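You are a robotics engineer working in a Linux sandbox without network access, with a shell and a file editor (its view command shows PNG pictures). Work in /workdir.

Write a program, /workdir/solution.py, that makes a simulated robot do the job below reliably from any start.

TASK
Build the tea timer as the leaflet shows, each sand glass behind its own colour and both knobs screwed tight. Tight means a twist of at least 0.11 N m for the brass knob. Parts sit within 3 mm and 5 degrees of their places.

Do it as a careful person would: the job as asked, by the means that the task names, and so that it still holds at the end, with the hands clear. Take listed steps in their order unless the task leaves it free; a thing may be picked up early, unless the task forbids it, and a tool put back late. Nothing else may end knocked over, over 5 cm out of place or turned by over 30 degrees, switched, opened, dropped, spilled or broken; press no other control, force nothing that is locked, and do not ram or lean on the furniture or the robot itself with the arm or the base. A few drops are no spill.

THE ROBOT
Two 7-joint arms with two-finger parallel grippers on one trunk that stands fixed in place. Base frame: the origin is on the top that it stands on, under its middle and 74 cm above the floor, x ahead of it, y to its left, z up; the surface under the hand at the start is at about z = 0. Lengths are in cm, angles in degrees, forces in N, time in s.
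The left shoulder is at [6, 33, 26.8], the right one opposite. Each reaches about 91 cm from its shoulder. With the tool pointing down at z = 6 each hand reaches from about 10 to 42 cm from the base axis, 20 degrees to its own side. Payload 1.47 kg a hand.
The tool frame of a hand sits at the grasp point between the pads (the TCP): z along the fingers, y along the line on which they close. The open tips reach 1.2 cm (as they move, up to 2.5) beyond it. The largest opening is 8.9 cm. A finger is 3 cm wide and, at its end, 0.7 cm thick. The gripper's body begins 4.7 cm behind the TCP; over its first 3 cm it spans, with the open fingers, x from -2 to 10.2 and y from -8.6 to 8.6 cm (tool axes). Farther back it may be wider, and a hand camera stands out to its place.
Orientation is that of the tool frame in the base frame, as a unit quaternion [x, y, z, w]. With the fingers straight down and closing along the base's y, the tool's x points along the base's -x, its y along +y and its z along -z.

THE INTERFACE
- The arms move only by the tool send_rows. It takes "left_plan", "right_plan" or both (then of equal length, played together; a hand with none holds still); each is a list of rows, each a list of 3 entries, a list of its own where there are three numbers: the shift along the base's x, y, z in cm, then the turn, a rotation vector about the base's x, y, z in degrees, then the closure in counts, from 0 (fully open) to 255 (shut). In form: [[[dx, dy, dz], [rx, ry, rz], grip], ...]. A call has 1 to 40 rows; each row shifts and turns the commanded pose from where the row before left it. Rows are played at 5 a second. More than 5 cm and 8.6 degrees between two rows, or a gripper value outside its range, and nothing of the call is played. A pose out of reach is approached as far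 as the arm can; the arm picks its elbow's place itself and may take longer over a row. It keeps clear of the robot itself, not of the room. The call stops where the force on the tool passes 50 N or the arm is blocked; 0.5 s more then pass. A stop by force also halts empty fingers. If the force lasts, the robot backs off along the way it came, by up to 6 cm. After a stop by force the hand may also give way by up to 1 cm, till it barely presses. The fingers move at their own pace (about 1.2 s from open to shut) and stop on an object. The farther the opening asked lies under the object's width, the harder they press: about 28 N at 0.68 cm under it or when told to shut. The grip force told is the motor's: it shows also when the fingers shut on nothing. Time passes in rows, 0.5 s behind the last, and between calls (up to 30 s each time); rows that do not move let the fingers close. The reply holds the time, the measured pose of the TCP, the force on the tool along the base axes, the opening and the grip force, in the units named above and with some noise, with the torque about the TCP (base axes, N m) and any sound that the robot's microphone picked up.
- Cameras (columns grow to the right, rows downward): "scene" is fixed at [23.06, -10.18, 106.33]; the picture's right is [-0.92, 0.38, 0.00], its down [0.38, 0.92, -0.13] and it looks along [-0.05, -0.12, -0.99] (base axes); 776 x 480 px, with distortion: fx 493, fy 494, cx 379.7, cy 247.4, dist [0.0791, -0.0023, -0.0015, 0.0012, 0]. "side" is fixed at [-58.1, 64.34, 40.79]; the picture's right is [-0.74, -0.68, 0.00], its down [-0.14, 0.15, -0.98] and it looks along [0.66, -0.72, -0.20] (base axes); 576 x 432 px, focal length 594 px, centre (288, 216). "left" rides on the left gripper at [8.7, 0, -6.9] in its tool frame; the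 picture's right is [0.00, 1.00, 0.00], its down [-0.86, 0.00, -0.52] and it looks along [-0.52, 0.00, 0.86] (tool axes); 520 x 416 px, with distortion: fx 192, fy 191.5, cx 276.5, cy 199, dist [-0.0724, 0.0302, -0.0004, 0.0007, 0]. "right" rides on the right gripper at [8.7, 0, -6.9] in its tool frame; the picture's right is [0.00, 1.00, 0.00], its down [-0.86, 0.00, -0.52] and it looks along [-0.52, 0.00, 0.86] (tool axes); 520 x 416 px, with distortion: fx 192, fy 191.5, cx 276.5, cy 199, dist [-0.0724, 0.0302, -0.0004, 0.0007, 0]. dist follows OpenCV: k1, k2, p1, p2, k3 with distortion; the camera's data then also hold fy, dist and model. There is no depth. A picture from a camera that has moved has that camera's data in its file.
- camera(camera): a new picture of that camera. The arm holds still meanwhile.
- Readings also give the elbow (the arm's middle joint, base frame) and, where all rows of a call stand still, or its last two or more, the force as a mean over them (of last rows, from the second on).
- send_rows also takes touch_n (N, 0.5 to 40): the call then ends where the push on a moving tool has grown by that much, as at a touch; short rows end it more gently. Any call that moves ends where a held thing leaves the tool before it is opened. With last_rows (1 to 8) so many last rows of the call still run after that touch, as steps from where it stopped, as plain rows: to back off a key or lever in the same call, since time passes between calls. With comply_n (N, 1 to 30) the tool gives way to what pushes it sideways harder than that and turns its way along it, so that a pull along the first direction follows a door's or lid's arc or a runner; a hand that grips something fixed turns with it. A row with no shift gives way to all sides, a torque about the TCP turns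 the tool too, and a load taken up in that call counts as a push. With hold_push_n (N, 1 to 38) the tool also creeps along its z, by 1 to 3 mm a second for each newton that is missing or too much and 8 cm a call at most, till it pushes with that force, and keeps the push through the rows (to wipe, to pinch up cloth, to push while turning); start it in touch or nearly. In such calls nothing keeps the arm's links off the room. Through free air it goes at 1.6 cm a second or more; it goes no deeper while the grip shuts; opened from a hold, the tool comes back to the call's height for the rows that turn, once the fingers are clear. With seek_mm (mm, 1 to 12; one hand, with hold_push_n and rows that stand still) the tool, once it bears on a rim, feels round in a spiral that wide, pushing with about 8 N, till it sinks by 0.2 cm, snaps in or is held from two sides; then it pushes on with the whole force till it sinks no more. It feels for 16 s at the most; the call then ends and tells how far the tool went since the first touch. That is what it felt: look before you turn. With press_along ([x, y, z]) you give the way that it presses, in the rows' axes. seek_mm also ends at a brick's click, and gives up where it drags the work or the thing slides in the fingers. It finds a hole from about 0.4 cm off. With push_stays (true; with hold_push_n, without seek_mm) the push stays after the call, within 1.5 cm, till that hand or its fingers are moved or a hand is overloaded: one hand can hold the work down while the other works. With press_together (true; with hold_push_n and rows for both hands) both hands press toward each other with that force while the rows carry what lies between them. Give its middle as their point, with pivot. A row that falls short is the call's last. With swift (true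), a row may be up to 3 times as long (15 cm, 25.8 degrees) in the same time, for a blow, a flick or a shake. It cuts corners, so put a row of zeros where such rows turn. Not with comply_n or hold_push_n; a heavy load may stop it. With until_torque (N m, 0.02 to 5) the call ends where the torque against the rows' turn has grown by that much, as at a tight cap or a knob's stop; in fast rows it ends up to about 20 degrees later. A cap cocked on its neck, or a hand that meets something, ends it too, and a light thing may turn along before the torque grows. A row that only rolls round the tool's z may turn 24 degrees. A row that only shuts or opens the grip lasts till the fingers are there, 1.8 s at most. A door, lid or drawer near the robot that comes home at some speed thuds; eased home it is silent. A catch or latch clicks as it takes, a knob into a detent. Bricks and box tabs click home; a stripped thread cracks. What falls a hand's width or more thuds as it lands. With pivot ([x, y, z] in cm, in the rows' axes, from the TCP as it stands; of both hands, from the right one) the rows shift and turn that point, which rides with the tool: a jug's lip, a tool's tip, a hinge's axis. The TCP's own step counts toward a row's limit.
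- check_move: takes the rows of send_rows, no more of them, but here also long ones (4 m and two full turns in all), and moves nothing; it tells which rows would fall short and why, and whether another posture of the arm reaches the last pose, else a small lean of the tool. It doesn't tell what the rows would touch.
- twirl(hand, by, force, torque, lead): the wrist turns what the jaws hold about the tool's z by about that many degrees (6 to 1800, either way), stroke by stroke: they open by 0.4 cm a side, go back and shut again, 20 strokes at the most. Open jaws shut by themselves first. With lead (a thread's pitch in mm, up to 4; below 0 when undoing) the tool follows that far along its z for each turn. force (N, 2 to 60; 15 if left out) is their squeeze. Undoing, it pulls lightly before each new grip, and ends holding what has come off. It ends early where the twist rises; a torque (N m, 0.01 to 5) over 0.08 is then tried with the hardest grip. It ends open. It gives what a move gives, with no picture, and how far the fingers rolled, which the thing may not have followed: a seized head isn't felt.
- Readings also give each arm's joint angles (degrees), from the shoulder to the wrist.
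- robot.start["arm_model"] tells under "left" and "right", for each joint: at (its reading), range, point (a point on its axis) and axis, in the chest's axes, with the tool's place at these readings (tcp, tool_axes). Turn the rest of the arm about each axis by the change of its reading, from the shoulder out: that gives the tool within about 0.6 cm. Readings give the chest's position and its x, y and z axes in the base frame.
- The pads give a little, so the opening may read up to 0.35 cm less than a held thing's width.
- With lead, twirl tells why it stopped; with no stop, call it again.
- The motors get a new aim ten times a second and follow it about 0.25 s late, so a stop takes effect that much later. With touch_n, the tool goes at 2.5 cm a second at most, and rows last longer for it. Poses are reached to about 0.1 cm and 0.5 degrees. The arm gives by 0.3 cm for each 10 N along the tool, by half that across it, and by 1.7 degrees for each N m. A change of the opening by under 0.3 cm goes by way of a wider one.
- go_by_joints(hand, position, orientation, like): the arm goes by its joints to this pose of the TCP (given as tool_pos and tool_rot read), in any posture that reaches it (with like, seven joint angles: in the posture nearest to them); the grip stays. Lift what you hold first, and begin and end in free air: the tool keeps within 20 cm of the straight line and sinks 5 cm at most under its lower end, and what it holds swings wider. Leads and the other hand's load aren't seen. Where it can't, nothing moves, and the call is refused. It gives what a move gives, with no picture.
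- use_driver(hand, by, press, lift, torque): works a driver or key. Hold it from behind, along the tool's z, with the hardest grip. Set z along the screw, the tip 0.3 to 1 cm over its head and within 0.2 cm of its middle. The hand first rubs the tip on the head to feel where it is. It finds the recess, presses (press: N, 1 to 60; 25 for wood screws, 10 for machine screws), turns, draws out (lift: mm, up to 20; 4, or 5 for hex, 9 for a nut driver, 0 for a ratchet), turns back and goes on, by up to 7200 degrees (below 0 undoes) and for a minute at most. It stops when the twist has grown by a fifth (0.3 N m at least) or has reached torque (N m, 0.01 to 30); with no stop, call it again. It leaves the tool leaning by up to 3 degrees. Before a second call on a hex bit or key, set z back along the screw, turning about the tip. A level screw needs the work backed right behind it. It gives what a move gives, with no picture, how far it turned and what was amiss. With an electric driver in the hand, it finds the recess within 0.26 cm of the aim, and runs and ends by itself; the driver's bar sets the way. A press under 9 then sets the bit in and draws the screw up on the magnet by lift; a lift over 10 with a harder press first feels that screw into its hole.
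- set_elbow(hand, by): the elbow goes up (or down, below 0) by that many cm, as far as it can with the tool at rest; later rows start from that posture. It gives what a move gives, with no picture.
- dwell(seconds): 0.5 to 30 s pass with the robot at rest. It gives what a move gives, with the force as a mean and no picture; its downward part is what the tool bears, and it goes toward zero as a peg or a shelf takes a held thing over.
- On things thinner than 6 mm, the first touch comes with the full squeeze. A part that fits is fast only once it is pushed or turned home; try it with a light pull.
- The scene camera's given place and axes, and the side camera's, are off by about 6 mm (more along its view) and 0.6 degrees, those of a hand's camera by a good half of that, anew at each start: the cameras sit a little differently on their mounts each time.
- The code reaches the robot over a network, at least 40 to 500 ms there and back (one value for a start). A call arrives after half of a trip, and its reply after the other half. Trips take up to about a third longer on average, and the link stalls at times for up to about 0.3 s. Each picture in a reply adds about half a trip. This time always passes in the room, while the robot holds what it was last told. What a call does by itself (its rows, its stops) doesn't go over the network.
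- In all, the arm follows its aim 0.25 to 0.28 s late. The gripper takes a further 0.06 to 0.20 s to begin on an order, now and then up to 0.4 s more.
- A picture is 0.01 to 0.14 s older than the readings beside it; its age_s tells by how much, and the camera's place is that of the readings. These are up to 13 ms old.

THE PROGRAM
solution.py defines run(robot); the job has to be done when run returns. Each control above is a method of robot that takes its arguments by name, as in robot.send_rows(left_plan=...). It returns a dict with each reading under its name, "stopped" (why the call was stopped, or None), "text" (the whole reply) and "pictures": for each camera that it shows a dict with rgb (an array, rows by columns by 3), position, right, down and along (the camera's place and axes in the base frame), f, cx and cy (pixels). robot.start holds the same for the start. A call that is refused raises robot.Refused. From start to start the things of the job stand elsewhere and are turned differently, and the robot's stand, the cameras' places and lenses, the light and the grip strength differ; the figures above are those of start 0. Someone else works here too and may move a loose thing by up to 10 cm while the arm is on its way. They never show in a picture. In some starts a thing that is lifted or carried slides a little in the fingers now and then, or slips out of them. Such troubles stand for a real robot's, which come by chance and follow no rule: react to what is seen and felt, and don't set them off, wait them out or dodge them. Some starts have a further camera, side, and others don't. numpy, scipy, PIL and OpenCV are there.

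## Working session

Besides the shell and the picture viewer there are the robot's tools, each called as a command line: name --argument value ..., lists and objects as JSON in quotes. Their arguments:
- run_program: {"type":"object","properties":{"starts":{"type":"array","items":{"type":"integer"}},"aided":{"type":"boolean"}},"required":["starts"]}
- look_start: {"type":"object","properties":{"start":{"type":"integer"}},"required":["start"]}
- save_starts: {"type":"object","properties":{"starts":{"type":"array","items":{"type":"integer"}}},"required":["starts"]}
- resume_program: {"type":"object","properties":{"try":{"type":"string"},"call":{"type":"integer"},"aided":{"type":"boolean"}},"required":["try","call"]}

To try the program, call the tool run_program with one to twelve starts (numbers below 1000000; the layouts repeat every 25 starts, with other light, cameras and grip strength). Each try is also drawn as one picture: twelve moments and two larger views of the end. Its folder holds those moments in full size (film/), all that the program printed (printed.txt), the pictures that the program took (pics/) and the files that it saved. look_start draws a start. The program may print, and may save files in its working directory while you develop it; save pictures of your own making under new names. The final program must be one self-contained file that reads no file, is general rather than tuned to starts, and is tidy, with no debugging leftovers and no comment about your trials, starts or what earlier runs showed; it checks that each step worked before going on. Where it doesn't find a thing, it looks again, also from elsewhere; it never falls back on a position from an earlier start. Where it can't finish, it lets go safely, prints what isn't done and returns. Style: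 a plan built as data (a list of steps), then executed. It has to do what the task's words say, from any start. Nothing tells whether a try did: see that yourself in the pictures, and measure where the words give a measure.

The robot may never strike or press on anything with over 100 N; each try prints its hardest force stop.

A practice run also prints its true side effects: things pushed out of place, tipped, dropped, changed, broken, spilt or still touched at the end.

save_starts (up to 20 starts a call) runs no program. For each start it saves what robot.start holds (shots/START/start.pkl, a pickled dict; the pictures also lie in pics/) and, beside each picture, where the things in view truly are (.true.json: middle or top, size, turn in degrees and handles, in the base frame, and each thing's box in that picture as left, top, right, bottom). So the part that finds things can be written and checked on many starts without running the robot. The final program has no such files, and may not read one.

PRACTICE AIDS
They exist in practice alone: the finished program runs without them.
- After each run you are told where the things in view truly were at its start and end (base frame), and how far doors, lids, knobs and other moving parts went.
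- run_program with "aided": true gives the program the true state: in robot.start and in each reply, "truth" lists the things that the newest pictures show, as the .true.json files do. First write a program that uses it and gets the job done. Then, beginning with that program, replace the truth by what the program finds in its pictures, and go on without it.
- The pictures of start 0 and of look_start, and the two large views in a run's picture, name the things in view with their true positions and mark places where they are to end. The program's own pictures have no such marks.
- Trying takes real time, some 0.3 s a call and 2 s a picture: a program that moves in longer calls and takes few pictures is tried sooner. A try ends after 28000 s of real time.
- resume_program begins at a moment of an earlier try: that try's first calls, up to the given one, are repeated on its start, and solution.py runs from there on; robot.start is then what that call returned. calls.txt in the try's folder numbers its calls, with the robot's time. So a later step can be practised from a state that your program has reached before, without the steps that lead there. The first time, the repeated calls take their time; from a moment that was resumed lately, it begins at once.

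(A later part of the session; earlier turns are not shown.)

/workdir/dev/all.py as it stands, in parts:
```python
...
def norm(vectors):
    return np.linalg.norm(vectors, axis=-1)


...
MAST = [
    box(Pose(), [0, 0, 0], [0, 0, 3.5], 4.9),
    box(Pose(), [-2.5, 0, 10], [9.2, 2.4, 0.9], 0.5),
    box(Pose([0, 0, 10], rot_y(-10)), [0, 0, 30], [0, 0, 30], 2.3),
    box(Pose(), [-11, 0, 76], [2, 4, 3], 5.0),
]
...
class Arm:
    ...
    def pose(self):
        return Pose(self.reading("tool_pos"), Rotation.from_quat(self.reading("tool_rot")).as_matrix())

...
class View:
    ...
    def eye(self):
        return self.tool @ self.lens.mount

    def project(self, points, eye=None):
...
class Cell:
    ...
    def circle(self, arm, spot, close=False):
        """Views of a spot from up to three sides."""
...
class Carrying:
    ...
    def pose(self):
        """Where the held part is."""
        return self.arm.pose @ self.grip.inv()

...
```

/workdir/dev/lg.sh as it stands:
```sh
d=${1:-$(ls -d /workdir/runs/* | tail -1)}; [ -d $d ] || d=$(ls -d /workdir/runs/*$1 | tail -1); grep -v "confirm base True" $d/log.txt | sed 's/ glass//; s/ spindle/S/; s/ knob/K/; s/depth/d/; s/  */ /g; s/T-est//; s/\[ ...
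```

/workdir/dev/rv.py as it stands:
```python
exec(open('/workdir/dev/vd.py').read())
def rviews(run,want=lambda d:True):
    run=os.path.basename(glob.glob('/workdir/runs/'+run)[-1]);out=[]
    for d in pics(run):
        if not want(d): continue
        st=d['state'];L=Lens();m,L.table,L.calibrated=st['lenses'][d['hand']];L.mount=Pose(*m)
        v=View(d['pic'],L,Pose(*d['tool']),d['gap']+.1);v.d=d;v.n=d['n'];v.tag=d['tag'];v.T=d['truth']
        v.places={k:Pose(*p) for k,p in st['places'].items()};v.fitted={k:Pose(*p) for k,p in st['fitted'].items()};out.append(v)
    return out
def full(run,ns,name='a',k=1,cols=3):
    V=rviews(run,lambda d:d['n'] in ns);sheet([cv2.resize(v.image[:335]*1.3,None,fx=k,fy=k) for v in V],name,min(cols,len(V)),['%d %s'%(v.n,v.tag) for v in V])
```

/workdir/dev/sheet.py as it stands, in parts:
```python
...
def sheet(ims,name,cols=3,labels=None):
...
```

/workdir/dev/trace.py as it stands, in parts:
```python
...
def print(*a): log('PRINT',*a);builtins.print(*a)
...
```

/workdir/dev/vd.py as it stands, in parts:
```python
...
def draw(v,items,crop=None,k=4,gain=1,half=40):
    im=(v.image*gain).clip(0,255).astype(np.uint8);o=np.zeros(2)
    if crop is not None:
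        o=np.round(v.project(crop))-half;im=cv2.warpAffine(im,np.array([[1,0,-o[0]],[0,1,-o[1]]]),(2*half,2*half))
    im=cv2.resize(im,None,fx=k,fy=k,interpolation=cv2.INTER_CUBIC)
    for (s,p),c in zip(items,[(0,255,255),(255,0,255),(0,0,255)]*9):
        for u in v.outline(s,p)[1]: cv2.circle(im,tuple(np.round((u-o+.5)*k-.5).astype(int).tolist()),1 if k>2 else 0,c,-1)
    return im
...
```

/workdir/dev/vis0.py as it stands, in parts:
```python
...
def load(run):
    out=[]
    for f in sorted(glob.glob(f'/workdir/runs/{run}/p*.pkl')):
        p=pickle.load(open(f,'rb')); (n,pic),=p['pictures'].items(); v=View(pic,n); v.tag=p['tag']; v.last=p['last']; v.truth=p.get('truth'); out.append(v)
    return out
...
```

```bash
cd /workdir && cat > dev/c2.py <<'E'
exec(open('/workdir/dev/rv.py').read())
V=rviews('032_start177')
tgt=np.array([5,0,10.])
c=[]
for v in V:
    cam=v.picture['position'];d=tgt-np.array(cam)
    u=v.project(tgt)
    if d@np.array(v.picture['along'])>0 and 30<u[0]<490 and 30<u[1]<260: c.append((norm(d),v))
c.sort(key=lambda e:e[0]);print([(round(d),v.n,v.tag) for d,v in c])
ims=[];names=[]
for d,v in c[:12:2]:
    k=3;half=70;o=np.round(v.project(tgt))-half
    im=(v.image*1.8).clip(0,255).astype(np.uint8);im=cv2.warpAffine(im,np.array([[1,0,-o[0]],[0,1,-o[1]]]),(2*half,2*half));im=cv2.resize(im,None,fx=k,fy=k,interpolation=cv2.INTER_CUBIC)
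    b=MAST[1];h=b.half+b.rounding
    for sx in(-1,1):
      for sy in(-1,1):
        for sz in(-1,1):
          for ax in range(3):
            a=np.array([sx,sy,sz])*h;e=a.copy();e[ax]*=-1
            for p in np.linspace(a,e,12):
                u=v.project(b.pose(p));cv2.circle(im,tuple(np.round((u-o+.5)*k).astype(int).tolist()),1,(0,255,255),-1)
    ims.append(im);names.append(str(v.n))
sheet(ims,'a',3,names)
E
python dev/c2.py
```

```text
[(33, 234, 'look_from'), (34, 107, 'look_at_base'), (35, 67, 'calibrate'), (37, 95, 'look_at_base'), (42, 237, 'look_from'), (55, 9, 'look_from')]
```

View /workdir/pics/a.png

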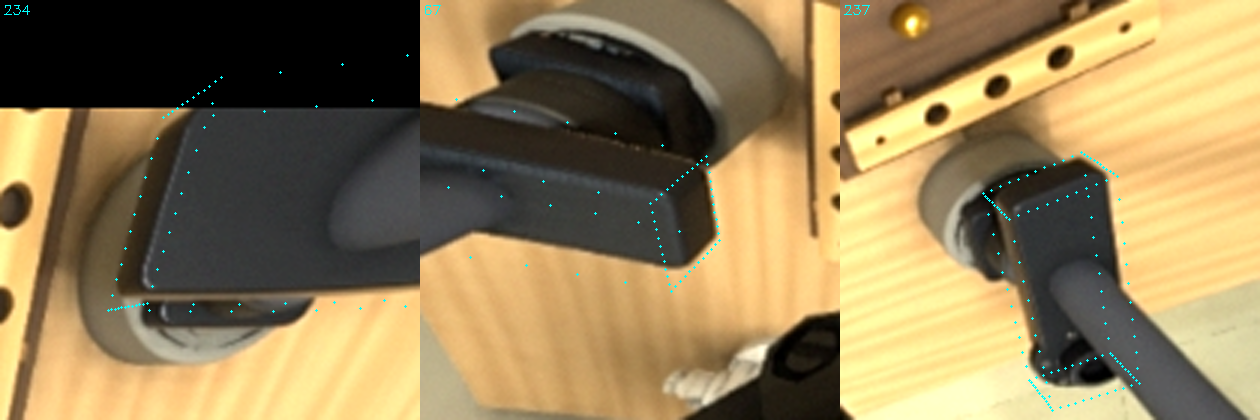

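```bash
cd /workdir && python - <<'E'
import pickle,numpy as np
for s in (0,1,2,3,27,28):
    d=pickle.load(open('shots/%d/start.pkl'%s,'rb'))
    print(s,[l for l in d['text'].split('\n') if 'head' in l],np.round(d['pictures']['scene']['position'],1) if 'scene' in d['pictures'] else None, list(d['pictures']))
E
grep -h "===== top bar" runs/03[012]*/log.txt | awk '{print $6,$7,$8,$9,$10,$11,$12}' | sort | uniq -c; grep -h "top bar in hand" runs/03[12]*/log.txt | cut -c1-170 | head -40
```

```text
0 [] [ 23.1 -10.2 106.3] ['scene', 'right', 'left', 'side']
1 [] [ 44.7 -57.2 103.9] ['scene', 'right', 'left', 'side']
2 ['head pan, tilt: [23.7, 65.7]'] [-10.3   2.5  78. ] ['scene', 'right', 'left', 'side']
3 [] [ -1.2  -8.3 103.2] ['scene', 'right', 'left', 'side']
27 ['head pan, tilt: [28.0, 67.5]'] [-10.7   2.8  77.8] ['scene', 'right', 'left', 'side']
28 [] [  3.4  -8.2 103.3] ['scene', 'right', 'left', 'side']
      1 right lean 0 [0. 0. 1.65] 3.63
      1 right lean 0 [0. 0. 1.65] 3.64
      1 right lean 0 [0. 0. 1.65] 3.91
      1 right lean 0 [0. 0. 1.65] 4.02
      1 right lean 0 [0. 0. 1.65] 4.03
      1 right lean 25 [-1.04 0. 2.05] 1.40
      1 right lean 25 [-3.54 0. 2.05] 5.62
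      1 right lean 25 [-3.54 0. 2.05] 8.52
      1 right lean 25 [1.04 0. 2.05] 1.09
      1 right lean 25 [1.04 0. 2.05] 1.19
      1 right lean 25 [1.04 0. 2.05] 1.22
      1 right lean 25 [1.04 0. 2.05] 1.24
      1 right lean 25 [1.04 0. 2.05] 1.56
      1 right lean 25 [1.04 0. 2.05] 1.90
      1 right lean 25 [1.04 0. 2.05] 2.13
      1 right lean 25 [1.04 0. 2.05] 2.15
      1 right lean 25 [1.04 0. 2.05] 2.24
      1 right lean 25 [1.04 0. 2.05] 4.23
374 555s top bar in hand 0.36 0.53 [-0.03 -0.01 -0.3 ] [ 0.01  5.13 -0.26] T-est [-0.01  0.02 -0.41] tilt 5
377 558s top bar in hand 0.68 0.68 [0.02 0.01 0.  ] [ 0.    0.14 -0.03] T-est [-0.02 -0.01 -0.09] tilt 0
242 340s top bar in hand 0.71 0.71 [0.03 0.02 0.09] [-0.    0.52 -0.04] T-est [-0.05 -0.02  0.05] tilt 0
245 343s top bar in hand 0.72 0.72 [0.04 0.02 0.1 ] [-0.    0.5  -0.11] T-est [-0.05  0.04  0.06] tilt 0
264 364s top bar in hand 0.80 0.80 [ 0.03 -0.01  0.04] [-0.    0.34 -0.03] T-est [-0.08 -0.03 -0.02] tilt 0
267 368s top bar in hand 0.77 0.77 [ 0.03 -0.01  0.04] [-0.    0.34 -0.03] T-est [ 0.01 -0.01 -0.05] tilt 0
236 312s top bar in hand 0.40 0.51 [-0.2  -0.01 -0.21] [ 0.    3.65 -0.06] T-est [ 0.26 -0.11 -0.38] tilt 2
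239 316s top bar in hand 0.58 0.58 [-0.06 -0.   -0.1 ] [-0.    0.28  0.05] T-est [ 0.1  -0.07 -0.17] tilt 1
255 349s top bar in hand 0.78 0.78 [0.01 0.01 0.06] [ 0.    0.28 -0.  ] T-est [-0.03 -0.06 -0.07] tilt 0
258 353s top bar in hand 0.78 0.78 [0.02 0.01 0.06] [-0.    0.26  0.  ] T-est [ 0.01 -0.1  -0.03] tilt 0
345 453s top bar in hand 0.50 0.78 [0.07 0.01 0.07] [ 0.    2.79 -0.11] T-est [ 0.02 -0.07 -0.02] tilt 2
348 456s top bar in hand 0.81 0.81 [ 0.01 -0.    0.01] [-0.   -0.02 -0.  ] T-est [-0.04 -0.16 -0.08] tilt 0
288 488s top bar in hand 0.81 0.81 [ 0.03 -0.01  0.05] [-0.    0.34 -0.09] T-est [-0.02  0.01  0.02] tilt 0
291 493s top bar in hand 0.82 0.82 [ 0.03 -0.01  0.05] [-0.    0.36 -0.06] T-est [ 0.01  0.02 -0.02] tilt 0
271 364s top bar in hand 0.71 0.71 [-0.03  0.02  0.03] [-0.    0.48 -0.04] T-est [-0.06 -0.01 -0.03] tilt 0
274 368s top bar in hand 0.71 0.71 [-0.03  0.02  0.03] [-0.    0.48 -0.02] T-est [-0.01  0.   -0.03] tilt 0
260 363s top bar in hand 0.67 0.67 [ 0.05 -0.02  0.06] [-0.    0.49 -0.1 ] T-est [ 0.03  0.01 -0.02] tilt 0
263 366s top bar in hand 0.51 0.62 [ 0.04 -0.02 -0.23] [ 0.    0.63 -0.27] T-est [ 0.09  0.   -0.28] tilt 0
254 380s top bar in hand 0.76 0.79 [0.01 0.04 0.07] [ 0.    0.33 -0.04] T-est [-0.02 -0.05 -0.04] tilt 0
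257 384s top bar in hand 0.74 0.78 [0.01 0.04 0.07] [ 0.    0.34 -0.06] T-est [-0.01  0.   -0.  ] tilt 0
243 369s top bar in hand 0.46 0.57 [-0.02 -0.   -0.1 ] [ 0.    3.6  -0.05] T-est [-0.05 -0.02 -0.2 ] tilt 3
246 373s top bar in hand 0.70 0.70 [0.   0.01 0.  ] [ 0.    0.06 -0.01] T-est [ 0.01  0.03 -0.17] tilt 0
260 355s top bar in hand 0.70 0.70 [0.04 0.   0.09] [-0.    0.37  0.02] T-est [ 0.   -0.03  0.02] tilt 0
263 359s top bar in hand 0.71 0.71 [0.03 0.   0.09] [-0.    0.4  -0.02] T-est [-0.02  0.01 -0.  ] tilt 0
258 349s top bar in hand 0.76 0.76 [0.05 0.03 0.07] [-0.    0.42 -0.03] T-est [-0.01 -0.14 -0.02] tilt 0
261 352s top bar in hand 0.76 0.76 [0.06 0.03 0.07] [-0.01  0.4  -0.03] T-est [-0.05 -0.11  0.  ] tilt 0
259 376s top bar in hand 0.80 0.80 [-0.01  0.02  0.04] [0.   0.33 0.06] T-est [-0.06  0.07 -0.02] tilt 0
262 381s top bar in hand 0.83 0.83 [-0.01  0.01  0.04] [0.   0.33 0.14] T-est [-0.01  0.11  0.01] tilt 0
254 358s top bar in hand 0.81 0.83 [0.01 0.01 0.06] [0.   0.27 0.05] T-est [ 0.04 -0.06 -0.02] tilt 0
257 362s top bar in hand 0.80 0.81 [0.01 0.01 0.06] [-0.    0.27  0.05] T-est [-0.02 -0.01  0.  ] tilt 0
242 360s top bar in hand 0.60 0.60 [ 0.08 -0.02  0.13] [ 0.    0.14 -0.21] T-est [-0.02  0.03  0.02] tilt 0
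245 363s top bar in hand 0.57 0.57 [ 0.01 -0.01  0.09] [ 0.    0.26 -0.15] T-est [-0.04  0.04  0.01] tilt 0
289 466s top bar in hand 0.81 0.81 [-0.02  0.    0.04] [-0.    0.45 -0.04] T-est [-0.13  0.04  0.08] tilt 0
292 471s top bar in hand 0.83 0.83 [-0.02  0.    0.04] [-0.    0.46 -0.02] T-est [-0.06 -0.03  0.06] tilt 0
252 434s top bar in hand 0.60 0.60 [ 0.08 -0.03  0.13] [ 0.    0.41 -0.23] T-est [ 0.01 -0.03 -0.01] tilt 0
255 439s top bar in hand 0.70 0.70 [ 0.01 -0.03  0.09] [ 0.    0.43 -0.25] T-est [-0.06  0.01  0.05] tilt 0
```

```bash
cd /workdir && grep -H "slipped\|thud" runs/0[23]*/log.txt | cut -c1-160 | awk -F: '!s[$1]++ || 1' | head -40; ls -d runs/0[23]* | wc -l; sh dev/lg.sh 032_start197 200 | tail -42 | head -24
```

```text
runs/027_start156/log.txt:267 355s send_rows ['heard: thud']
runs/029_start152/log.txt:105 185s send_rows ['heard: thud']
runs/029_start165/log.txt:123 191s send_rows ['heard: thud']
runs/029_start165/log.txt:184 268s send_rows ['heard: thud']
runs/029_start166/log.txt:189 254s send_rows ['heard: thud']
runs/029_start166/log.txt:313 406s send_rows ['heard: thud']
runs/029_start167/log.txt:181 235s send_rows ['heard: thud']
runs/029_start168/log.txt:129 179s send_rows ['heard: thud']
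runs/029_start168/log.txt:170 238s send_rows ['heard: thud']
runs/031_start190/log.txt:522 799s send_rows ['heard: thud', 'stopped in row 2 (right hand): the held thing left the tool; the commanded pose is now the measure
runs/032_start197/log.txt:260 446s send_rows ['heard: thud']
49
329 546s find top bar False
329 546s find top bar False
329 546s truth [([28.3, -22.5, 2.6], 118)]
329 546s TROUBLE the top bar isn't where it should be
343 578s find top bar False
364 605s find top bar False
377 627s find top bar False
398 655s find top bar False
398 655s find top bar False
398 655s truth [([28.3, -22.5, 2.6], 118)]
398 655s TROUBLE the top bar isn't where it should be
412 684s find top bar False
433 712s find top bar False
447 742s find top bar False
468 769s find top bar False
468 769s find top bar False
468 769s truth [([28.3, -22.5, 2.6], 118)]
468 769s TROUBLE the top bar isn't where it should be
482 802s find top bar False
503 829s find top bar False
516 852s find top bar False
537 878s find top bar False
537 878s find top bar False
537 878s truth [([28.3, -22.5, 2.6], 118)]
```

```bash
cd /workdir && cat src/50_vision.py src/40_shapes.py
```

```text
# ---------------------------------------------------------------------------- seeing

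def ramp(values, low, high):
    return np.clip((values - low) / (high - low), 0, 1)


def sample(image, pixels, how=cv2.INTER_LINEAR):
    size = pixels.shape[:-1] + image.shape[2:]
    if not pixels.size:
        return np.zeros(size)
    return cv2.remap(image, pixels.astype(np.float32).reshape(-1, pixels.shape[-2], 2), None, how).reshape(size)


def doubled(directions):
    """Directions at twice the angle, so that opposite ones are the same."""
    return np.column_stack([directions[:, 0] ** 2 - directions[:, 1] ** 2, 2 * directions.prod(1)])


def lattice(reach_x, reach_y, reach_z, step):
    return np.array(spots(*(step * np.arange(-round(reach / step), round(reach / step) + 1)
                            for reach in (reach_x, reach_y, reach_z))))


class Lens:
    """What has been learned of one hand's camera: how it sits on its mount, and how it shows the table."""

    def __init__(self):
        self.mount, self.table, self.calibrated = None, None, False

    def find_place(self, views):
        """Finds where the camera sits from how it sees its own open fingers."""
        own = [View(view.picture, self, Pose()) for view in views]
        fingers = settle(OPEN_FINGERS, [Pose()], own, lattice(0.9, 0.9, 1.4, 0.13))[1]
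        self.mount = fit(OPEN_FINGERS, fingers, own, [0.2, 0.2, 0.2, 0, 0, 0.2]).inv() @ self.mount

    def find_aim(self, views, shape, pose):
        """Finds how the camera is turned from views of one thing from several headings; returns its pose."""
        pose = fit(shape, pose, views, [1, 1, 0.1, 0.1, 0.1, 5], reaches=(6, 4, 3, 2, 1.5, 1.5),
                   mount_spread=[0.05, 0.06, 0, 0.5, 0.5, 0])
        self.mount = self.mount.shifted(pose.p[2] * Z)
        self.calibrated = bool(likeness(shape, pose.at_height(0), views)[0] > 0.5)
        return pose.at_height(0)


class View:
    """One picture from a hand's camera, less what the fingers at this gap and the spheres of a load hide."""

    def __init__(self, picture, lens, tool, gap=None, load=NO_LOAD):
        self.picture, self.lens, self.tool = picture, lens, tool
        self.image = picture["rgb"].astype(np.float32)
        if lens.mount is None:
            axes = np.column_stack([picture[name] for name in ("right", "down", "along")])
            lens.mount = tool.inv() @ Pose(picture["position"], Rotation.from_matrix(axes).as_matrix())
        self.focal = np.array([picture["f"], picture.get("fy", picture["f"])])
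        self.centre = np.array([picture["cx"], picture["cy"]])
        self.distortion = picture.get("dist", np.zeros(5))
        self.free = np.ones(self.image.shape[:2], np.float32)
        blocks = [] if gap is None else self.fingers(gap)
        if len(load):
            blocks.append(np.vstack([sphere[:3] + sphere[3] * unit(lattice(1, 1, 1, 1)) for sphere in load]))
        for corners in blocks:
            self.leave_out(tool(corners))
        self.free[int(self.project(tool([3, 0, -4.7]))[1]):] = 0
        if lens.table is None:
            pixels = self.project(np.array(spots(range(10, 35), range(-45, 45), [0])))
            lens.table = np.median(sample(self.image, pixels)[sample(self.free, pixels) > 0.99], 0)
        self.stuff, self.grain = self.sort_colours(), self.edge_field()

    @staticmethod
    def fingers(gap):
        """Corners of blocks round the fingers, in the tool's frame."""
        half, tip = gap / 2, finger_reach(gap) + 0.2
        pad = spots([-1.6, 1.6], [half - 0.05, half + 1], [tip]) + spots([-1.6, 1.6], [half - 0.05, half + 1.5], [-2])
        link = spots([-1.2, 1.5], [half + 0.3, half + 2], [tip - 3.9]) + spots([-1, 0.7], [half + 1, half + 6], [-4.7])
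        return [np.array(part) * [1, side, 1] for part in (pad, link) for side in (1, -1)]

    def leave_out(self, points):
        """Gives up the patch of the picture that some points enclose."""
        cv2.fillConvexPoly(self.free, cv2.convexHull(self.project(points).round().astype(np.int32)), 0)
        return self

    @property
    def eye(self):
        return self.tool @ self.lens.mount

    def project(self, points, eye=None):
        local = (eye or self.eye).inv()(points)
        depth = np.maximum(local[..., 2], 0.3 * norm(local))
        x, y = local[..., 0] / depth, local[..., 1] / depth
        k1, k2, p1, p2, k3 = self.distortion
        r = x * x + y * y
        grow = 1 + r * (k1 + r * (k2 + r * k3)) + 99 * (local[..., 2] < 0)
        return np.stack([x * grow + 2 * p1 * x * y + p2 * (r + 2 * x * x),
                         y * grow + p1 * (r + 2 * y * y) + 2 * p2 * x * y], -1) * self.focal + self.centre

    def sort_colours(self):
        """For each kind of stuff, how much each pixel looks like it, judged against the table's wood."""
        log = np.log((cv2.GaussianBlur(self.image, (0, 0), 0.6) + 6) / (self.lens.table + 6))
        light, red, warm = log[..., 1], log[..., 0] - log[..., 1], log[..., 1] - log[..., 2]
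        dip = cv2.morphologyEx(log[..., 0], cv2.MORPH_BLACKHAT, cv2.getStructuringElement(cv2.MORPH_ELLIPSE, (21, 21)))
        plain = ramp(np.abs(red - 0.04), 0.3, 0.15)
        return {"green": ramp(red, -0.3, -0.55), "red": ramp(red, 0.25, 0.55),
                "yellow": plain * ramp(warm, 0.28, 0.55),
                "beech": plain * ramp(warm, 0.04, 0.14) * ramp(warm, 0.55, 0.4),
                "wood": plain * ramp(warm, -0.1, -0.03) * ramp(warm, 0.55, 0.4),
                "white": ramp(np.abs(red + 0.17), 0.1, 0.05) * ramp(warm, -0.1, -0.17) * ramp(light, -0.8, -0.5),
                "board": ramp(np.abs(red - 0.06), 0.14, 0.08) * ramp(warm, 0.25, 0.12) * ramp(light, -0.25, -0.45),
                "hole": ramp(dip, 0.15, 0.6)}

    def edge_field(self):
        """The direction of the edge at each pixel as a doubled angle, as long as the edge is distinct."""
        log = np.log(self.image + 12)
        log = cv2.GaussianBlur(2 * log - log.mean(-1, keepdims=True), (0, 0), 0.8)
        down, right = np.gradient(log, axis=(0, 1))
        tensor = np.stack([right * right - down * down, 2 * right * down, right * right + down * down], -1).mean(2)
        tensor = cv2.GaussianBlur(tensor, (0, 0), 0.7)
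        return tensor[..., :2] / (tensor[..., 2:] + 0.04 ** 2) * self.free[..., None]

    def outline(self, shape, pose):
        """The shape's edge points that this picture shows, their pixels, and the edges' normals there."""
        points, along = shape.outline(pose.inv()(self.eye.p))
        pixels = self.project(pose(points))
        normals = unit(self.project(pose(points + 0.01 * along)) - pixels)[:, ::-1] * [1, -1]
        shows = sample(self.free, pixels[:, None] + normals[:, None] * [[-2], [2]]).min(1) > 0.99
        return points[shows], pixels[shows], normals[shows]

    def edges_near(self, pixels, normals, reach):
        """Where the clearest edge lies along each normal, and how distinct it is."""
        steps = np.arange(-reach - 1, reach + 1.1, 0.25)
        lines = pixels[:, None] + normals[:, None] * steps[:, None]
        sideways = 0.6 * normals[:, None, ::-1] * [1, -1]
        colours = np.mean([sample(self.image, lines + k * sideways, cv2.INTER_CUBIC) for k in (-1, 0, 1)], 0)
        slope, steps = norm(colours[:, 6:] - colours[:, :-6]), steps[4:-4]
        before, here, after = slope[:, :-2], slope[:, 1:-1], slope[:, 2:]
        peaks = here * ((here >= before) & (here > after))
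        best = np.arange(len(pixels)), np.argmax(peaks * np.exp(-0.5 * (steps / reach) ** 2), 1)
        offset = steps[best[1]] + 0.125 * ((before - after) / np.minimum(before - 2 * here + after, -1e-3))[best]
        distinct = ramp(peaks[best] / (norm(colours.mean(1)) + 60), 0.03, 0.12)
        return pixels + normals * np.clip(offset, -reach, reach)[:, None], distinct

    def weight(self, points):
        return np.minimum((30 / norm(points - self.eye.p)) ** 2, 1)


def likeness(shape, pose, views, shifts=np.zeros((1, 3))):
    """How well the pictures show the shape at a pose moved by each of the shifts: by edges, and by colours."""
    sums, counts = np.zeros((1 + len(shape.marks), len(shifts))), np.full(1 + len(shape.marks), 1e-3)
    for view in views:
        points, _, normals = view.outline(shape, pose)
        if len(points) < 8:
            continue
        seen = [(sample(view.grain, view.project(pose(points) + shifts[:, None])) * doubled(normals)).sum(-1)]
        for stuff, _, marks in shape.marks:
            shows = sample(view.free, view.project(pose(marks))) > 0.99
            shows &= shape.uncovered(marks, pose.inv()(view.eye.p))
            seen.append(sample(view.stuff[stuff], view.project(pose(marks) + shifts[:, None]))[:, shows])
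        sums += view.weight(pose.p) * np.array([values.sum(1) for values in seen])
        counts += view.weight(pose.p) * np.array([values.shape[1] for values in seen])
    means = sums / counts[:, None]
    return means[0], np.array([weight for _, weight, _ in shape.marks]) @ means[1:]


def parallelism(shape, pose, views):
    """How much of the shape's outline runs just as the pictures' edges do: a finer test than likeness."""
    agree = [np.zeros(1)]
    for view in views:
        _, pixels, normals = view.outline(shape, pose)
        agree.append(np.exp(12 * ((unit(sample(view.grain, pixels)) * doubled(normals)).sum(1) - 1)))
    return np.concatenate(agree).mean()


def settle(shape, poses, views, shifts):
    """Of some poses, each moved by each of the shifts, the one that the pictures show best, behind its score."""
    scores = np.array([np.mean(likeness(shape, pose, views, shifts), 0) for pose in poses])
    i, j = np.unravel_index(scores.argmax(), scores.shape)
    return scores[i, j], poses[i].shifted(shifts[j])


def fit(shape, pose, views, spread, frame=None, reaches=(3, 2, 1.5, 1.5), mount_spread=(0,) * 6):
    """The pose at which the shape's outline lies on the pictures' edges.

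    The spread tells how far the given pose may be off, along and about the frame's axes. With a
    mount_spread, the camera's place on the hand is fitted too.
    """
    lens, mount, frame = views[0].lens, views[0].lens.mount, frame or Pose(pose.p)
    spread = np.diag([*spread, *mount_spread])
    spread = spread[spread.any(1)]
    values = np.zeros(len(spread))

    def apply(trial):
        change = trial @ spread
        lens.mount = nudged(mount, change[6:], Pose())
        return nudged(pose, change[:6], frame)

    def misses(trial):
        at = apply(trial)
        return np.concatenate([((view.project(at(points)) - edges) * normals).sum(1)
                               for view, points, normals, edges, _ in matches])

    for reach in reaches:
        outlines = [(view, *view.outline(shape, apply(values))) for view in views]
        matches = [(view, points, normals, *view.edges_near(pixels, normals, reach))
                   for view, points, pixels, normals in outlines if len(points)]
        if not matches:
            break
        distinct, miss = np.concatenate([match[4] for match in matches]), misses(values)
        slopes = np.column_stack([misses(values + step) - miss for step in 1e-3 * np.eye(len(values))]) / 1e-3
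        change = 0 * values
        for _ in range(6):
            weighted = slopes.T * distinct / (1 + ((miss + slopes @ change) / (0.3 * reach)) ** 2)
            change = -np.linalg.solve(weighted @ slopes + np.eye(len(values)), weighted @ miss + values)
        values = values + change
    return apply(values)


class Search:
    """Looks for things all over a patch of the table, in some pictures."""
    STEP = 0.3

    def __init__(self, views, low, high):
        self.views, self.layers = views, {}
        self.grid = np.stack(np.meshgrid(*(np.arange(a, b, self.STEP) for a, b in zip(low[:2], high[:2])), [0.0],
                                         indexing="ij"), -1)[:, :, 0]

    def layer(self, stuff, z):
        """How much each place at one height looks like some stuff, over all pictures."""
        if (stuff, z) not in self.layers:
            total, weights = 0, 0.1
            for view in self.views:
                pixels = view.project(self.grid + z * Z)
                weight = sample(view.free, pixels) * view.weight(self.grid + z * Z)
                total, weights = total + weight * sample(view.stuff[stuff], pixels), weights + weight
            self.layers[stuff, z] = (total / weights).astype(np.float32)
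        return self.layers[stuff, z]

    def guesses(self, shape, rests, count):
        """The poses, each one of the rests moved along the table, at which the shape's colours fit best."""
        best, which = np.full(self.grid.shape[:2], -9, np.float32), np.zeros(self.grid.shape[:2], int)
        for i, rest in enumerate(rests):
            score = np.zeros_like(best)
            for stuff, weight, marks in shape.marks:
                for x, y, z in rest(marks):
                    shift = np.array([[1, 0, -y / self.STEP], [0, 1, -x / self.STEP]])
                    score += weight / len(marks) * cv2.warpAffine(self.layer(stuff, round(z / 0.3) * 0.3), shift,
                                                                  best.shape[::-1])
            which[score > best] = i
            best = np.maximum(best, score)
        peaks = np.argwhere(best >= np.maximum(cv2.dilate(best, np.ones((9, 9))), 0.15))
        peaks = sorted(map(tuple, peaks), key=lambda peak: -best[peak])[:count]
        return [rests[which[peak]].shifted(self.grid[peak]) for peak in peaks]

    def find(self, shape, rest, headings, count=6):
        """Scores and poses of what may be this shape, resting in this way at any of the headings."""
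        turns = np.linspace(-0.6, 0.6, 5) * headings.step if len(headings) > 1 else [0]
        return [settle(shape, [Pose(guess.p, rot_z(turn) @ guess.r) for turn in turns], self.views,
                       lattice(0.6, 0.6, 0, 0.15))
                for guess in self.guesses(shape, [flat_pose(0, 0, yaw) @ rest for yaw in headings], count)]


# ---------------------------------------------------------------------------- what the things look like

class Round:
    """A turned solid; its profile lists radius and height of its corners and seams from foot to top."""

    def __init__(self, profile, x=0.0, y=0.0):
        self.at = np.array([x, y, 0])
        self.corners = np.array([(0, profile[0][1]), *profile, (0, profile[-1][1])], float)

    def holds(self, points):
        radius = np.interp(points[..., 2], self.corners[1:-1, 1], self.corners[1:-1, 0], 0, 0)
        return norm((points - self.at)[..., :2]) < radius - 0.03

    def edges(self, eye):
        """Points and directions of the rims and flanks that show from the eye's place."""
        seen = np.array([norm((eye - self.at)[:2]), eye[2]])
        normals = unit(np.diff(self.corners, axis=0)[:, ::-1] * [1, -1])
        found = []
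        for i, (radius, z) in enumerate(self.corners[1:-1]):
            points, along = ring(0, 0, z, radius)
            sight = np.column_stack([seen[0] * points[:, 0] / radius - radius, seen[1] - points[:, 2]])
            below, above = normals[i:i + 2] @ sight.T > 0
            shows = (below != above) | (below & above & (not 0.5 < normals[i] @ normals[i + 1] < 0.9999))
            found.append((points[shows], along[shows]))
        for low, high, normal in zip(self.corners, self.corners[1:], normals):
            reach = low @ normal - normal[1] * seen[1]
            if abs(reach) < normal[0] * seen[0]:
                for side in (1, -1):
                    turn = rot_z(side * math.degrees(math.acos(reach / (normal[0] * seen[0]))))
                    found.append(stroke(turn @ [low[0], 0, low[1]], turn @ [high[0], 0, high[1]]))
        points, along = join(found)
        turn = rot_z(heading(eye - self.at))
        return points @ turn.T + self.at, along @ turn.T


class Slab:
    """A block, of which the edges of the top face and the lines drawn on it count."""

    def __init__(self, length, width, top, lines=()):
        self.half, self.lines = np.array([length, width, top]) / 2, list(lines)

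    def holds(self, points):
        return (np.abs(points - self.half * Z) < self.half - 0.02).all(-1)

    def edges(self, eye):
        points, along = oblong(0, 0, 2 * self.half[2], *self.half[:2])
        side_shows = (unit(eye - points) * np.cross(along, Z)).sum(1)
        distinct = (side_shows < 0.03) | (side_shows > 0.3)
        return join([(points[distinct], along[distinct])] + self.lines)


class Lines:
    """Bare edges that hide nothing."""

    def __init__(self, lines):
        self.lines = lines

    def holds(self, points):
        return np.zeros(points.shape[:-1], bool)

    def edges(self, eye):
        return join(self.lines)


def stroke(start, end):
    count = max(1, round(norm(end - start) / 0.35))
    return start + np.outer((np.arange(count) + 0.5) / count, end - start), np.tile(unit(end - start), (count, 1))


def ring(x, y, z, radius):
    turns = rot_z(np.linspace(0, 360, 12 + 4 * round(4 * radius), endpoint=False))
    return radius * turns[:, :, 0] + [x, y, z], turns[:, :, 1]


def oblong(x, y, z, half_x, half_y):
    corners = np.array([[-1, -1, 0], [1, -1, 0], [1, 1, 0], [-1, 1, 0]]) * [half_x, half_y, 0] + [x, y, z]
    return join([stroke(corners[i - 1], corners[i]) for i in range(4)])


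def join(lines):
    return np.vstack([points for points, _ in lines]), np.vstack([along for _, along in lines])


class Shape:
    """Solids, each at a pose, and marks: (stuff, weight, points) where that stuff shows or, below 0, doesn't.

    The cover is another shape, which may hide some of this one.
    """

    def __init__(self, solids, marks=(), poses=None, cover=None):
        self.solids, self.poses, self.cover = solids, poses or [Pose()] * len(solids), cover
        self.marks = [(stuff, weight, np.array(points, float)) for stuff, weight, points in marks]

    def plus(self, other, pose):
        return Shape(self.solids + other.solids, self.marks, self.poses + [pose @ at for at in other.poses])

    def among(self, other, pose):
        return Shape(self.solids, self.marks, self.poses, Shape([]).plus(other, pose))

    def hides(self, points, eye):
        rays = points[:, None] + unit(eye - points)[:, None] * np.linspace(0.3, 4.2, 28)[:, None] ** 2
        return np.any([solid.holds(at.inv()(rays)).any(1) for solid, at in zip(self.solids, self.poses)], 0)

    def uncovered(self, points, eye):
        return ~self.cover.hides(points, eye) if self.cover else True

    def outline(self, eye):
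        lines = [solid.edges(at.inv()(eye)) for solid, at in zip(self.solids, self.poses)]
        points, along = join([(at(points), along @ at.r.T) for (points, along), at in zip(lines, self.poses)])
        shows = ~self.hides(points, eye) & self.uncovered(points, eye)
        return points[shows], along[shows]


def spots(xs, ys, zs):
    return [(x, y, z) for x in xs for y in ys for z in zs]


BOARD_TOP, BASE_TOP, SOCKET_FLOOR, ROD_TOP, ROW_Y = 0.9, 2.2, 1.4, 12.6, 0.6
GLASS_LENGTH, SPINDLE_LENGTH, BAR_THICKNESS, KNOB_HEIGHT = 10.3, 8.65, 0.8, 1.9
SOCKET_X = {"green": -4, "red": 0, "yellow": 4}
ROD_X = (-8, 8)
PAGE = Pose(r=rot_vec([63, 0, 0]))

BASE = Shape(
    [Slab(19.6, 7.2, BASE_TOP, [ring(x, ROW_Y, BASE_TOP, 1.115) for x in SOCKET_X.values()]
          + [oblong(x, -1.65, BASE_TOP, 1.75, 0.5) for x in SOCKET_X.values()])]
    + [Round([(0.28, BASE_TOP), (0.28, ROD_TOP - 0.1)], x, ROW_Y) for x in ROD_X],
    [(colour, 0.2, spots([x - 1, x, x + 1], [-1.65], [BASE_TOP])) for colour, x in SOCKET_X.items()]
    + [("white", 0.4, spots([-9, -6.5, 6.5, 9], [-2.6, 0, 2.6], [BASE_TOP])),
       ("white", -0.3, spots([-8, 8], [-5.5, 5.5], [BASE_TOP]))])
GLASSES = {colour: Shape(
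    [Round([(1.035, z) for z in (0, 1.8, 8.2, 9.42)] + [(0.81, 9.42), (0.81, 10.02), (0.58, GLASS_LENGTH)])],
    [(colour, 1, spots([-0.5, 0.5], [-0.5, 0.5], [8.7]) + [(0, 0, 10)]),
     (colour, -0.5, spots([-1.7, 1.7], [-1.7, 1.7], [8.7]))]) for colour in SOCKET_X}
SPINDLE = Shape(
    [Round([(0.82, 0), (0.82, SPINDLE_LENGTH), (0.35, SPINDLE_LENGTH), (0.35, SPINDLE_LENGTH + 0.001)])],
    [("hole", 0.5, [(0, 0, SPINDLE_LENGTH)]), ("beech", 0.5, spots([0], [0], [1, 3, 5])),
     ("hole", -0.5, spots([-0.45, 0.45], [-0.45, 0.45], [SPINDLE_LENGTH]))])
BAR = Shape(
    [Slab(19.66, 3.42, BAR_THICKNESS, [ring(x, 0, BAR_THICKNESS, 0.86) for x in SOCKET_X.values()]
          + [ring(x, 0, BAR_THICKNESS, 0.355) for x in ROD_X])],
    [("hole", 0.6, spots([-8, -4.5, -3.5, -0.5, 0.5, 3.5, 4.5, 8], [0], [BAR_THICKNESS])),
     ("wood", 0.4, spots([-9, -6, -2, 2, 6, 9], [-1, 1], [BAR_THICKNESS])),
     ("hole", -0.8, spots([-8.8, -7.2, -6, -2, 2, 6, 7.2, 8.8], [0], [BAR_THICKNESS]))])
KNOB = Shape(
    [Round([(0.95, 0), (1.04, 0.18), (1.04, 1.23), (0.9, 1.56), (0.6, 1.81), (0.25, KNOB_HEIGHT)])],
    [("yellow", 1, spots([-0.5, 0.5], [-0.5, 0.5], [0.9])),
     ("yellow", -1, spots([-1.4, 1.4], [-1.4, 1.4], [0.9]) + [(0, 2, 0.9), (0, -2, 0.9), (2, 0, 0.9), (-2, 0, 0.9)])])
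BOARDS = [Shape([Slab(length, width, BOARD_TOP)],
                [("board", 1, oblong(0, 0, BOARD_TOP, length / 2 - 0.7, width / 2 - 0.7)[0][::8]),
                 ("board", -1, oblong(0, 0, BOARD_TOP, length / 2 + 1, width / 2 + 1)[0][::8])])
          for length, width in ((22, 19), (19, 16))]
OPEN_FINGERS = Shape([Lines([stroke(*np.array(ends) * [1, side, 1]) for side in (1, -1) for ends in (
    [(-1, 4.445, 0.95), (1.2, 4.445, 0.95)], [(-1.3, 4.445, 0.6), (-1.3, 4.445, -2.3)],
    [(1.5, 4.75, 1.1), (1.5, 5.3, 1.1)], [(1.5, 5.33, 0.9), (1.5, 5.33, -0.4)])])])
LEAFLET = Shape(
    [Slab(42, 29.7, 0)],
    [("white", 0.8, PAGE(spots(range(-20, 21, 5), [1, 3], [0]))),
     ("white", -0.6, spots(range(-20, 21, 5), [-1.5], [0]))]
    + [(stuff, weight, spots([x], [-1, 1, 3], [0])) for x in (-23, 23)
       for stuff, weight in (("wood", 0.3), ("white", -0.4))],
    [PAGE @ Pose([0, 14.85, 0])])
# The long parts as they look from above when they have fallen over.
BESIDE = spots([0], [-1.7, 1.7], [1, 4, 8]) + [(0, 0, -1)]
LYING_GLASSES = {colour: Shape(shape.solids, [(colour, 1, spots([0], [-0.4, 0.4], [0.9, 8.7, 9.6])), (colour, -1, BESIDE)])
                 for colour, shape in GLASSES.items()}
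LYING_SPINDLE = Shape(SPINDLE.solids, [("beech", 1, spots([0], [-0.4, 0.4], np.linspace(0.4, 8.25, 6))),
                                       ("beech", -1, BESIDE + [(0, 0, SPINDLE_LENGTH + 1)])])
# The long parts as they look from close by, on the side of their x axis, while they are held.
HELD_GLASSES = {colour: Shape(shape.solids, [(colour, 1, spots([1], [-0.3, 0.3], [0.5, 1.3, 8.5])),
                                             (colour, -1, spots([1], [-0.3, 0.3], [-0.6, 2.3, 7.9]))])
                for colour, shape in GLASSES.items()}
HELD_SPINDLE = Shape([Round([(0.82, z) for z in (0, 1, 1.35, 7.3, 7.65, SPINDLE_LENGTH)]
                            + [(0.35, SPINDLE_LENGTH), (0.35, SPINDLE_LENGTH + 0.001)])])
```

```bash
cd /workdir && awk '$1>=238 && $1<=280' runs/032_start197/log.txt | cut -c1-200; sed -n 248,262p runs/032_start197/calls.txt | cut -c1-200; cat > dev/c3.py <<'E'
exec(open('/workdir/dev/rv.py').read())
V=rviews('032_start197',lambda d:260<d['n']<330)
tgt=np.array([28.3,-22.5,2.6])
V=sorted(V,key=lambda v:norm(v.eye.p-tgt))
V=[v for v in V if 40<v.project(tgt)[0]<480 and 30<v.project(tgt)[1]<300][:6]
sheet([draw(v,[],tgt,3,1.3,70) for v in V],'a',3,[str(v.n) for v in V])
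E
python dev/c3.py
```

```text
243 419s confirm base True [0.66 0.84] d [ 0.01 -0.01] 0.1 T-est [0.08 0.13 0.  ] tilt 0 yaw -0.5
243 419s second spindle check [ 0.72 -0.34] [-0.01  0.01 -0.05] T-est [-0.02 -0.01 -0.03] tilt 0
243 419s ===== top bar right lean 25 [1.04 0.   2.05] 1.56 [ 79. -38. -25. 134. -29. 102. -33.] cpu 1
253 434s confirm top bar True [0.8  0.97] d [0.02 0.15] 0.1 T-est [-0.01 -0.04  0.  ] tilt 0
260 446s send_rows ['heard: thud']
261 447s JOINTS right [ 81. -38. -26. 134. -29. 103. -32.] [ 71.   6.  -2.  97.  -1. 102.  -2.] [ 81. -38. -26. 134. -29. 103. -32.] [ 28.42 -21.9   29.92]
261 447s go_by_joints ['stopped (right hand): the held thing left the tool; the commanded pose is now the measured one']
261 447s TROUBLE the right arm was stopped on its way: stopped (right hand): the held thing left the tool; the commanded pose is now the measured one
273 465s find top bar False
248 428.2 s go_by_joints
249 428.6 s check_move
250 430.2 s send_rows
251 432.4 s send_rows
252 433.6 s send_rows
253 434.0 s camera
254 435.8 s send_rows
255 438.5 s send_rows
256 440.1 s send_rows
257 442.1 s send_rows
258 444.3 s send_rows
259 444.7 s check_move
260 446.3 s send_rows
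261 447.4 s go_by_joints
262 449.1 s send_rows
```

View /workdir/pics/a.png

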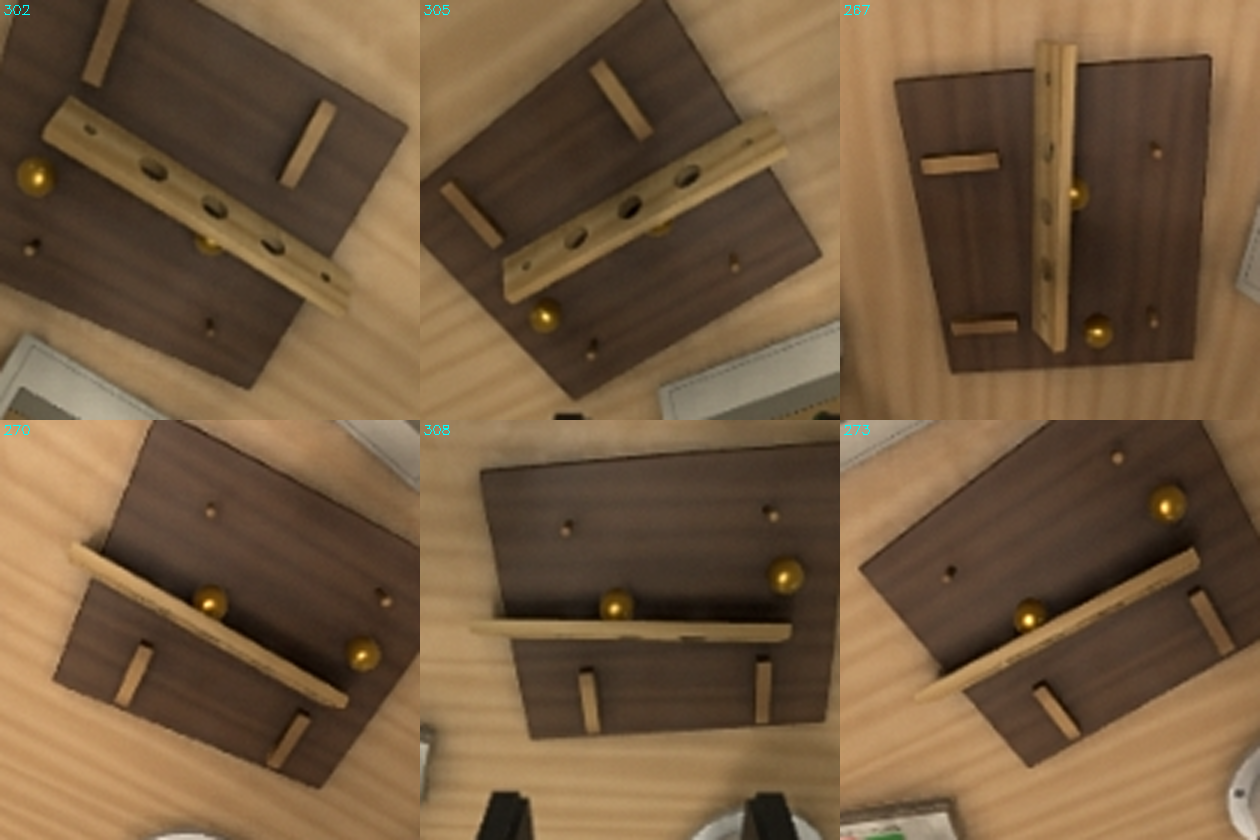

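```bash
cd /workdir && cat dev/exp14.py; cat dev/ed.py; cat dev/sum.sh; cat dev/lg.sh; cat dev/res2.py
```

```text
def build(cell,jobs):
    rng=np.random.default_rng(int(abs(cell.places['base'].p[1])*1000))
    for job in jobs[6:]:
      for rep in range(2):
        try:
            job.pick();arm=job.arm
            rest=job.approach(job.stances(arm,job.free_rests(arm,job.grip),job.grip,then=arm.joints))
            p=(rest@job.grip).shifted(rng.uniform(6,12)*Z)
            g=next(filter(arm.is_clear,[Pose(p.p,p.r@rot_y(a)) for a in rng.permutation([50,-35,35,60])]),p)
            arm.move(g);job.release();arm.set_gap(FULL_GAP);arm.force();arm.move(p);arm.withdraw()
            cell.places[job.name]=rest;log('DROPPED')
            cell.find_again(job.name)
        except Trouble as t:
            log('TROUBLE',t)
            try: job.recover(t)
            except Trouble as t: log('TROUBLE',t)
def sub(f,a,b,n=None):
    s=open(f).read();assert a in s,(f,a);assert n or s.count(a)==1,('many',f,a);open(f,'w').write(s.replace(a,b))
def cut(f,a,b,new):
    s=open(f).read();i=s.index(a);j=s.index(b,i) if b else len(s);open(f,'w').write(s[:i]+new+s[j:])
for d in /workdir/runs/$1*; do echo "== $(basename $d) $(tail -1 $d/log.txt) taps: $(grep " tap " $d/log.txt | awk '{print $3,$4}' | uniq -c | awk '{printf "%s ",$1}') pushes: $(grep " seated " $d/log.txt | awk '{print $3,$4}' | uniq -c | awk '{printf "%s ",$1}')"; grep "TROUBLE\|EXC\|Trouble\|Error\|PRINT\| find \| truth\|stopped\|false snug\|thud" $d/log.txt | grep -v "find base True" | cut -c1-150 | head -${2:-12}; done
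d=${1:-$(ls -d /workdir/runs/* | tail -1)}; [ -d $d ] || d=$(ls -d /workdir/runs/*$1 | tail -1); grep -v "confirm base True" $d/log.txt | sed 's/ glass//; s/ spindle/S/; s/ knob/K/; s/depth/d/; s/  */ /g; s/T-est//; s/\[ /[/g; s/ \]/]/g; s/\([^0-9]\)0\.\([0-9]\)/\1.\2/g' | cut -c1-${2:-140}
def _survey(cell): restore(cell,ST);log('walls',cell.walls())
Cell.survey=_survey
def build(cell,jobs):
    job=[j for j in jobs if j.name==ST['name']][0]
    try: job.turn_over()
    except Trouble as t: log('TROUBLE',t)
def stand_clear(*a): pass
```

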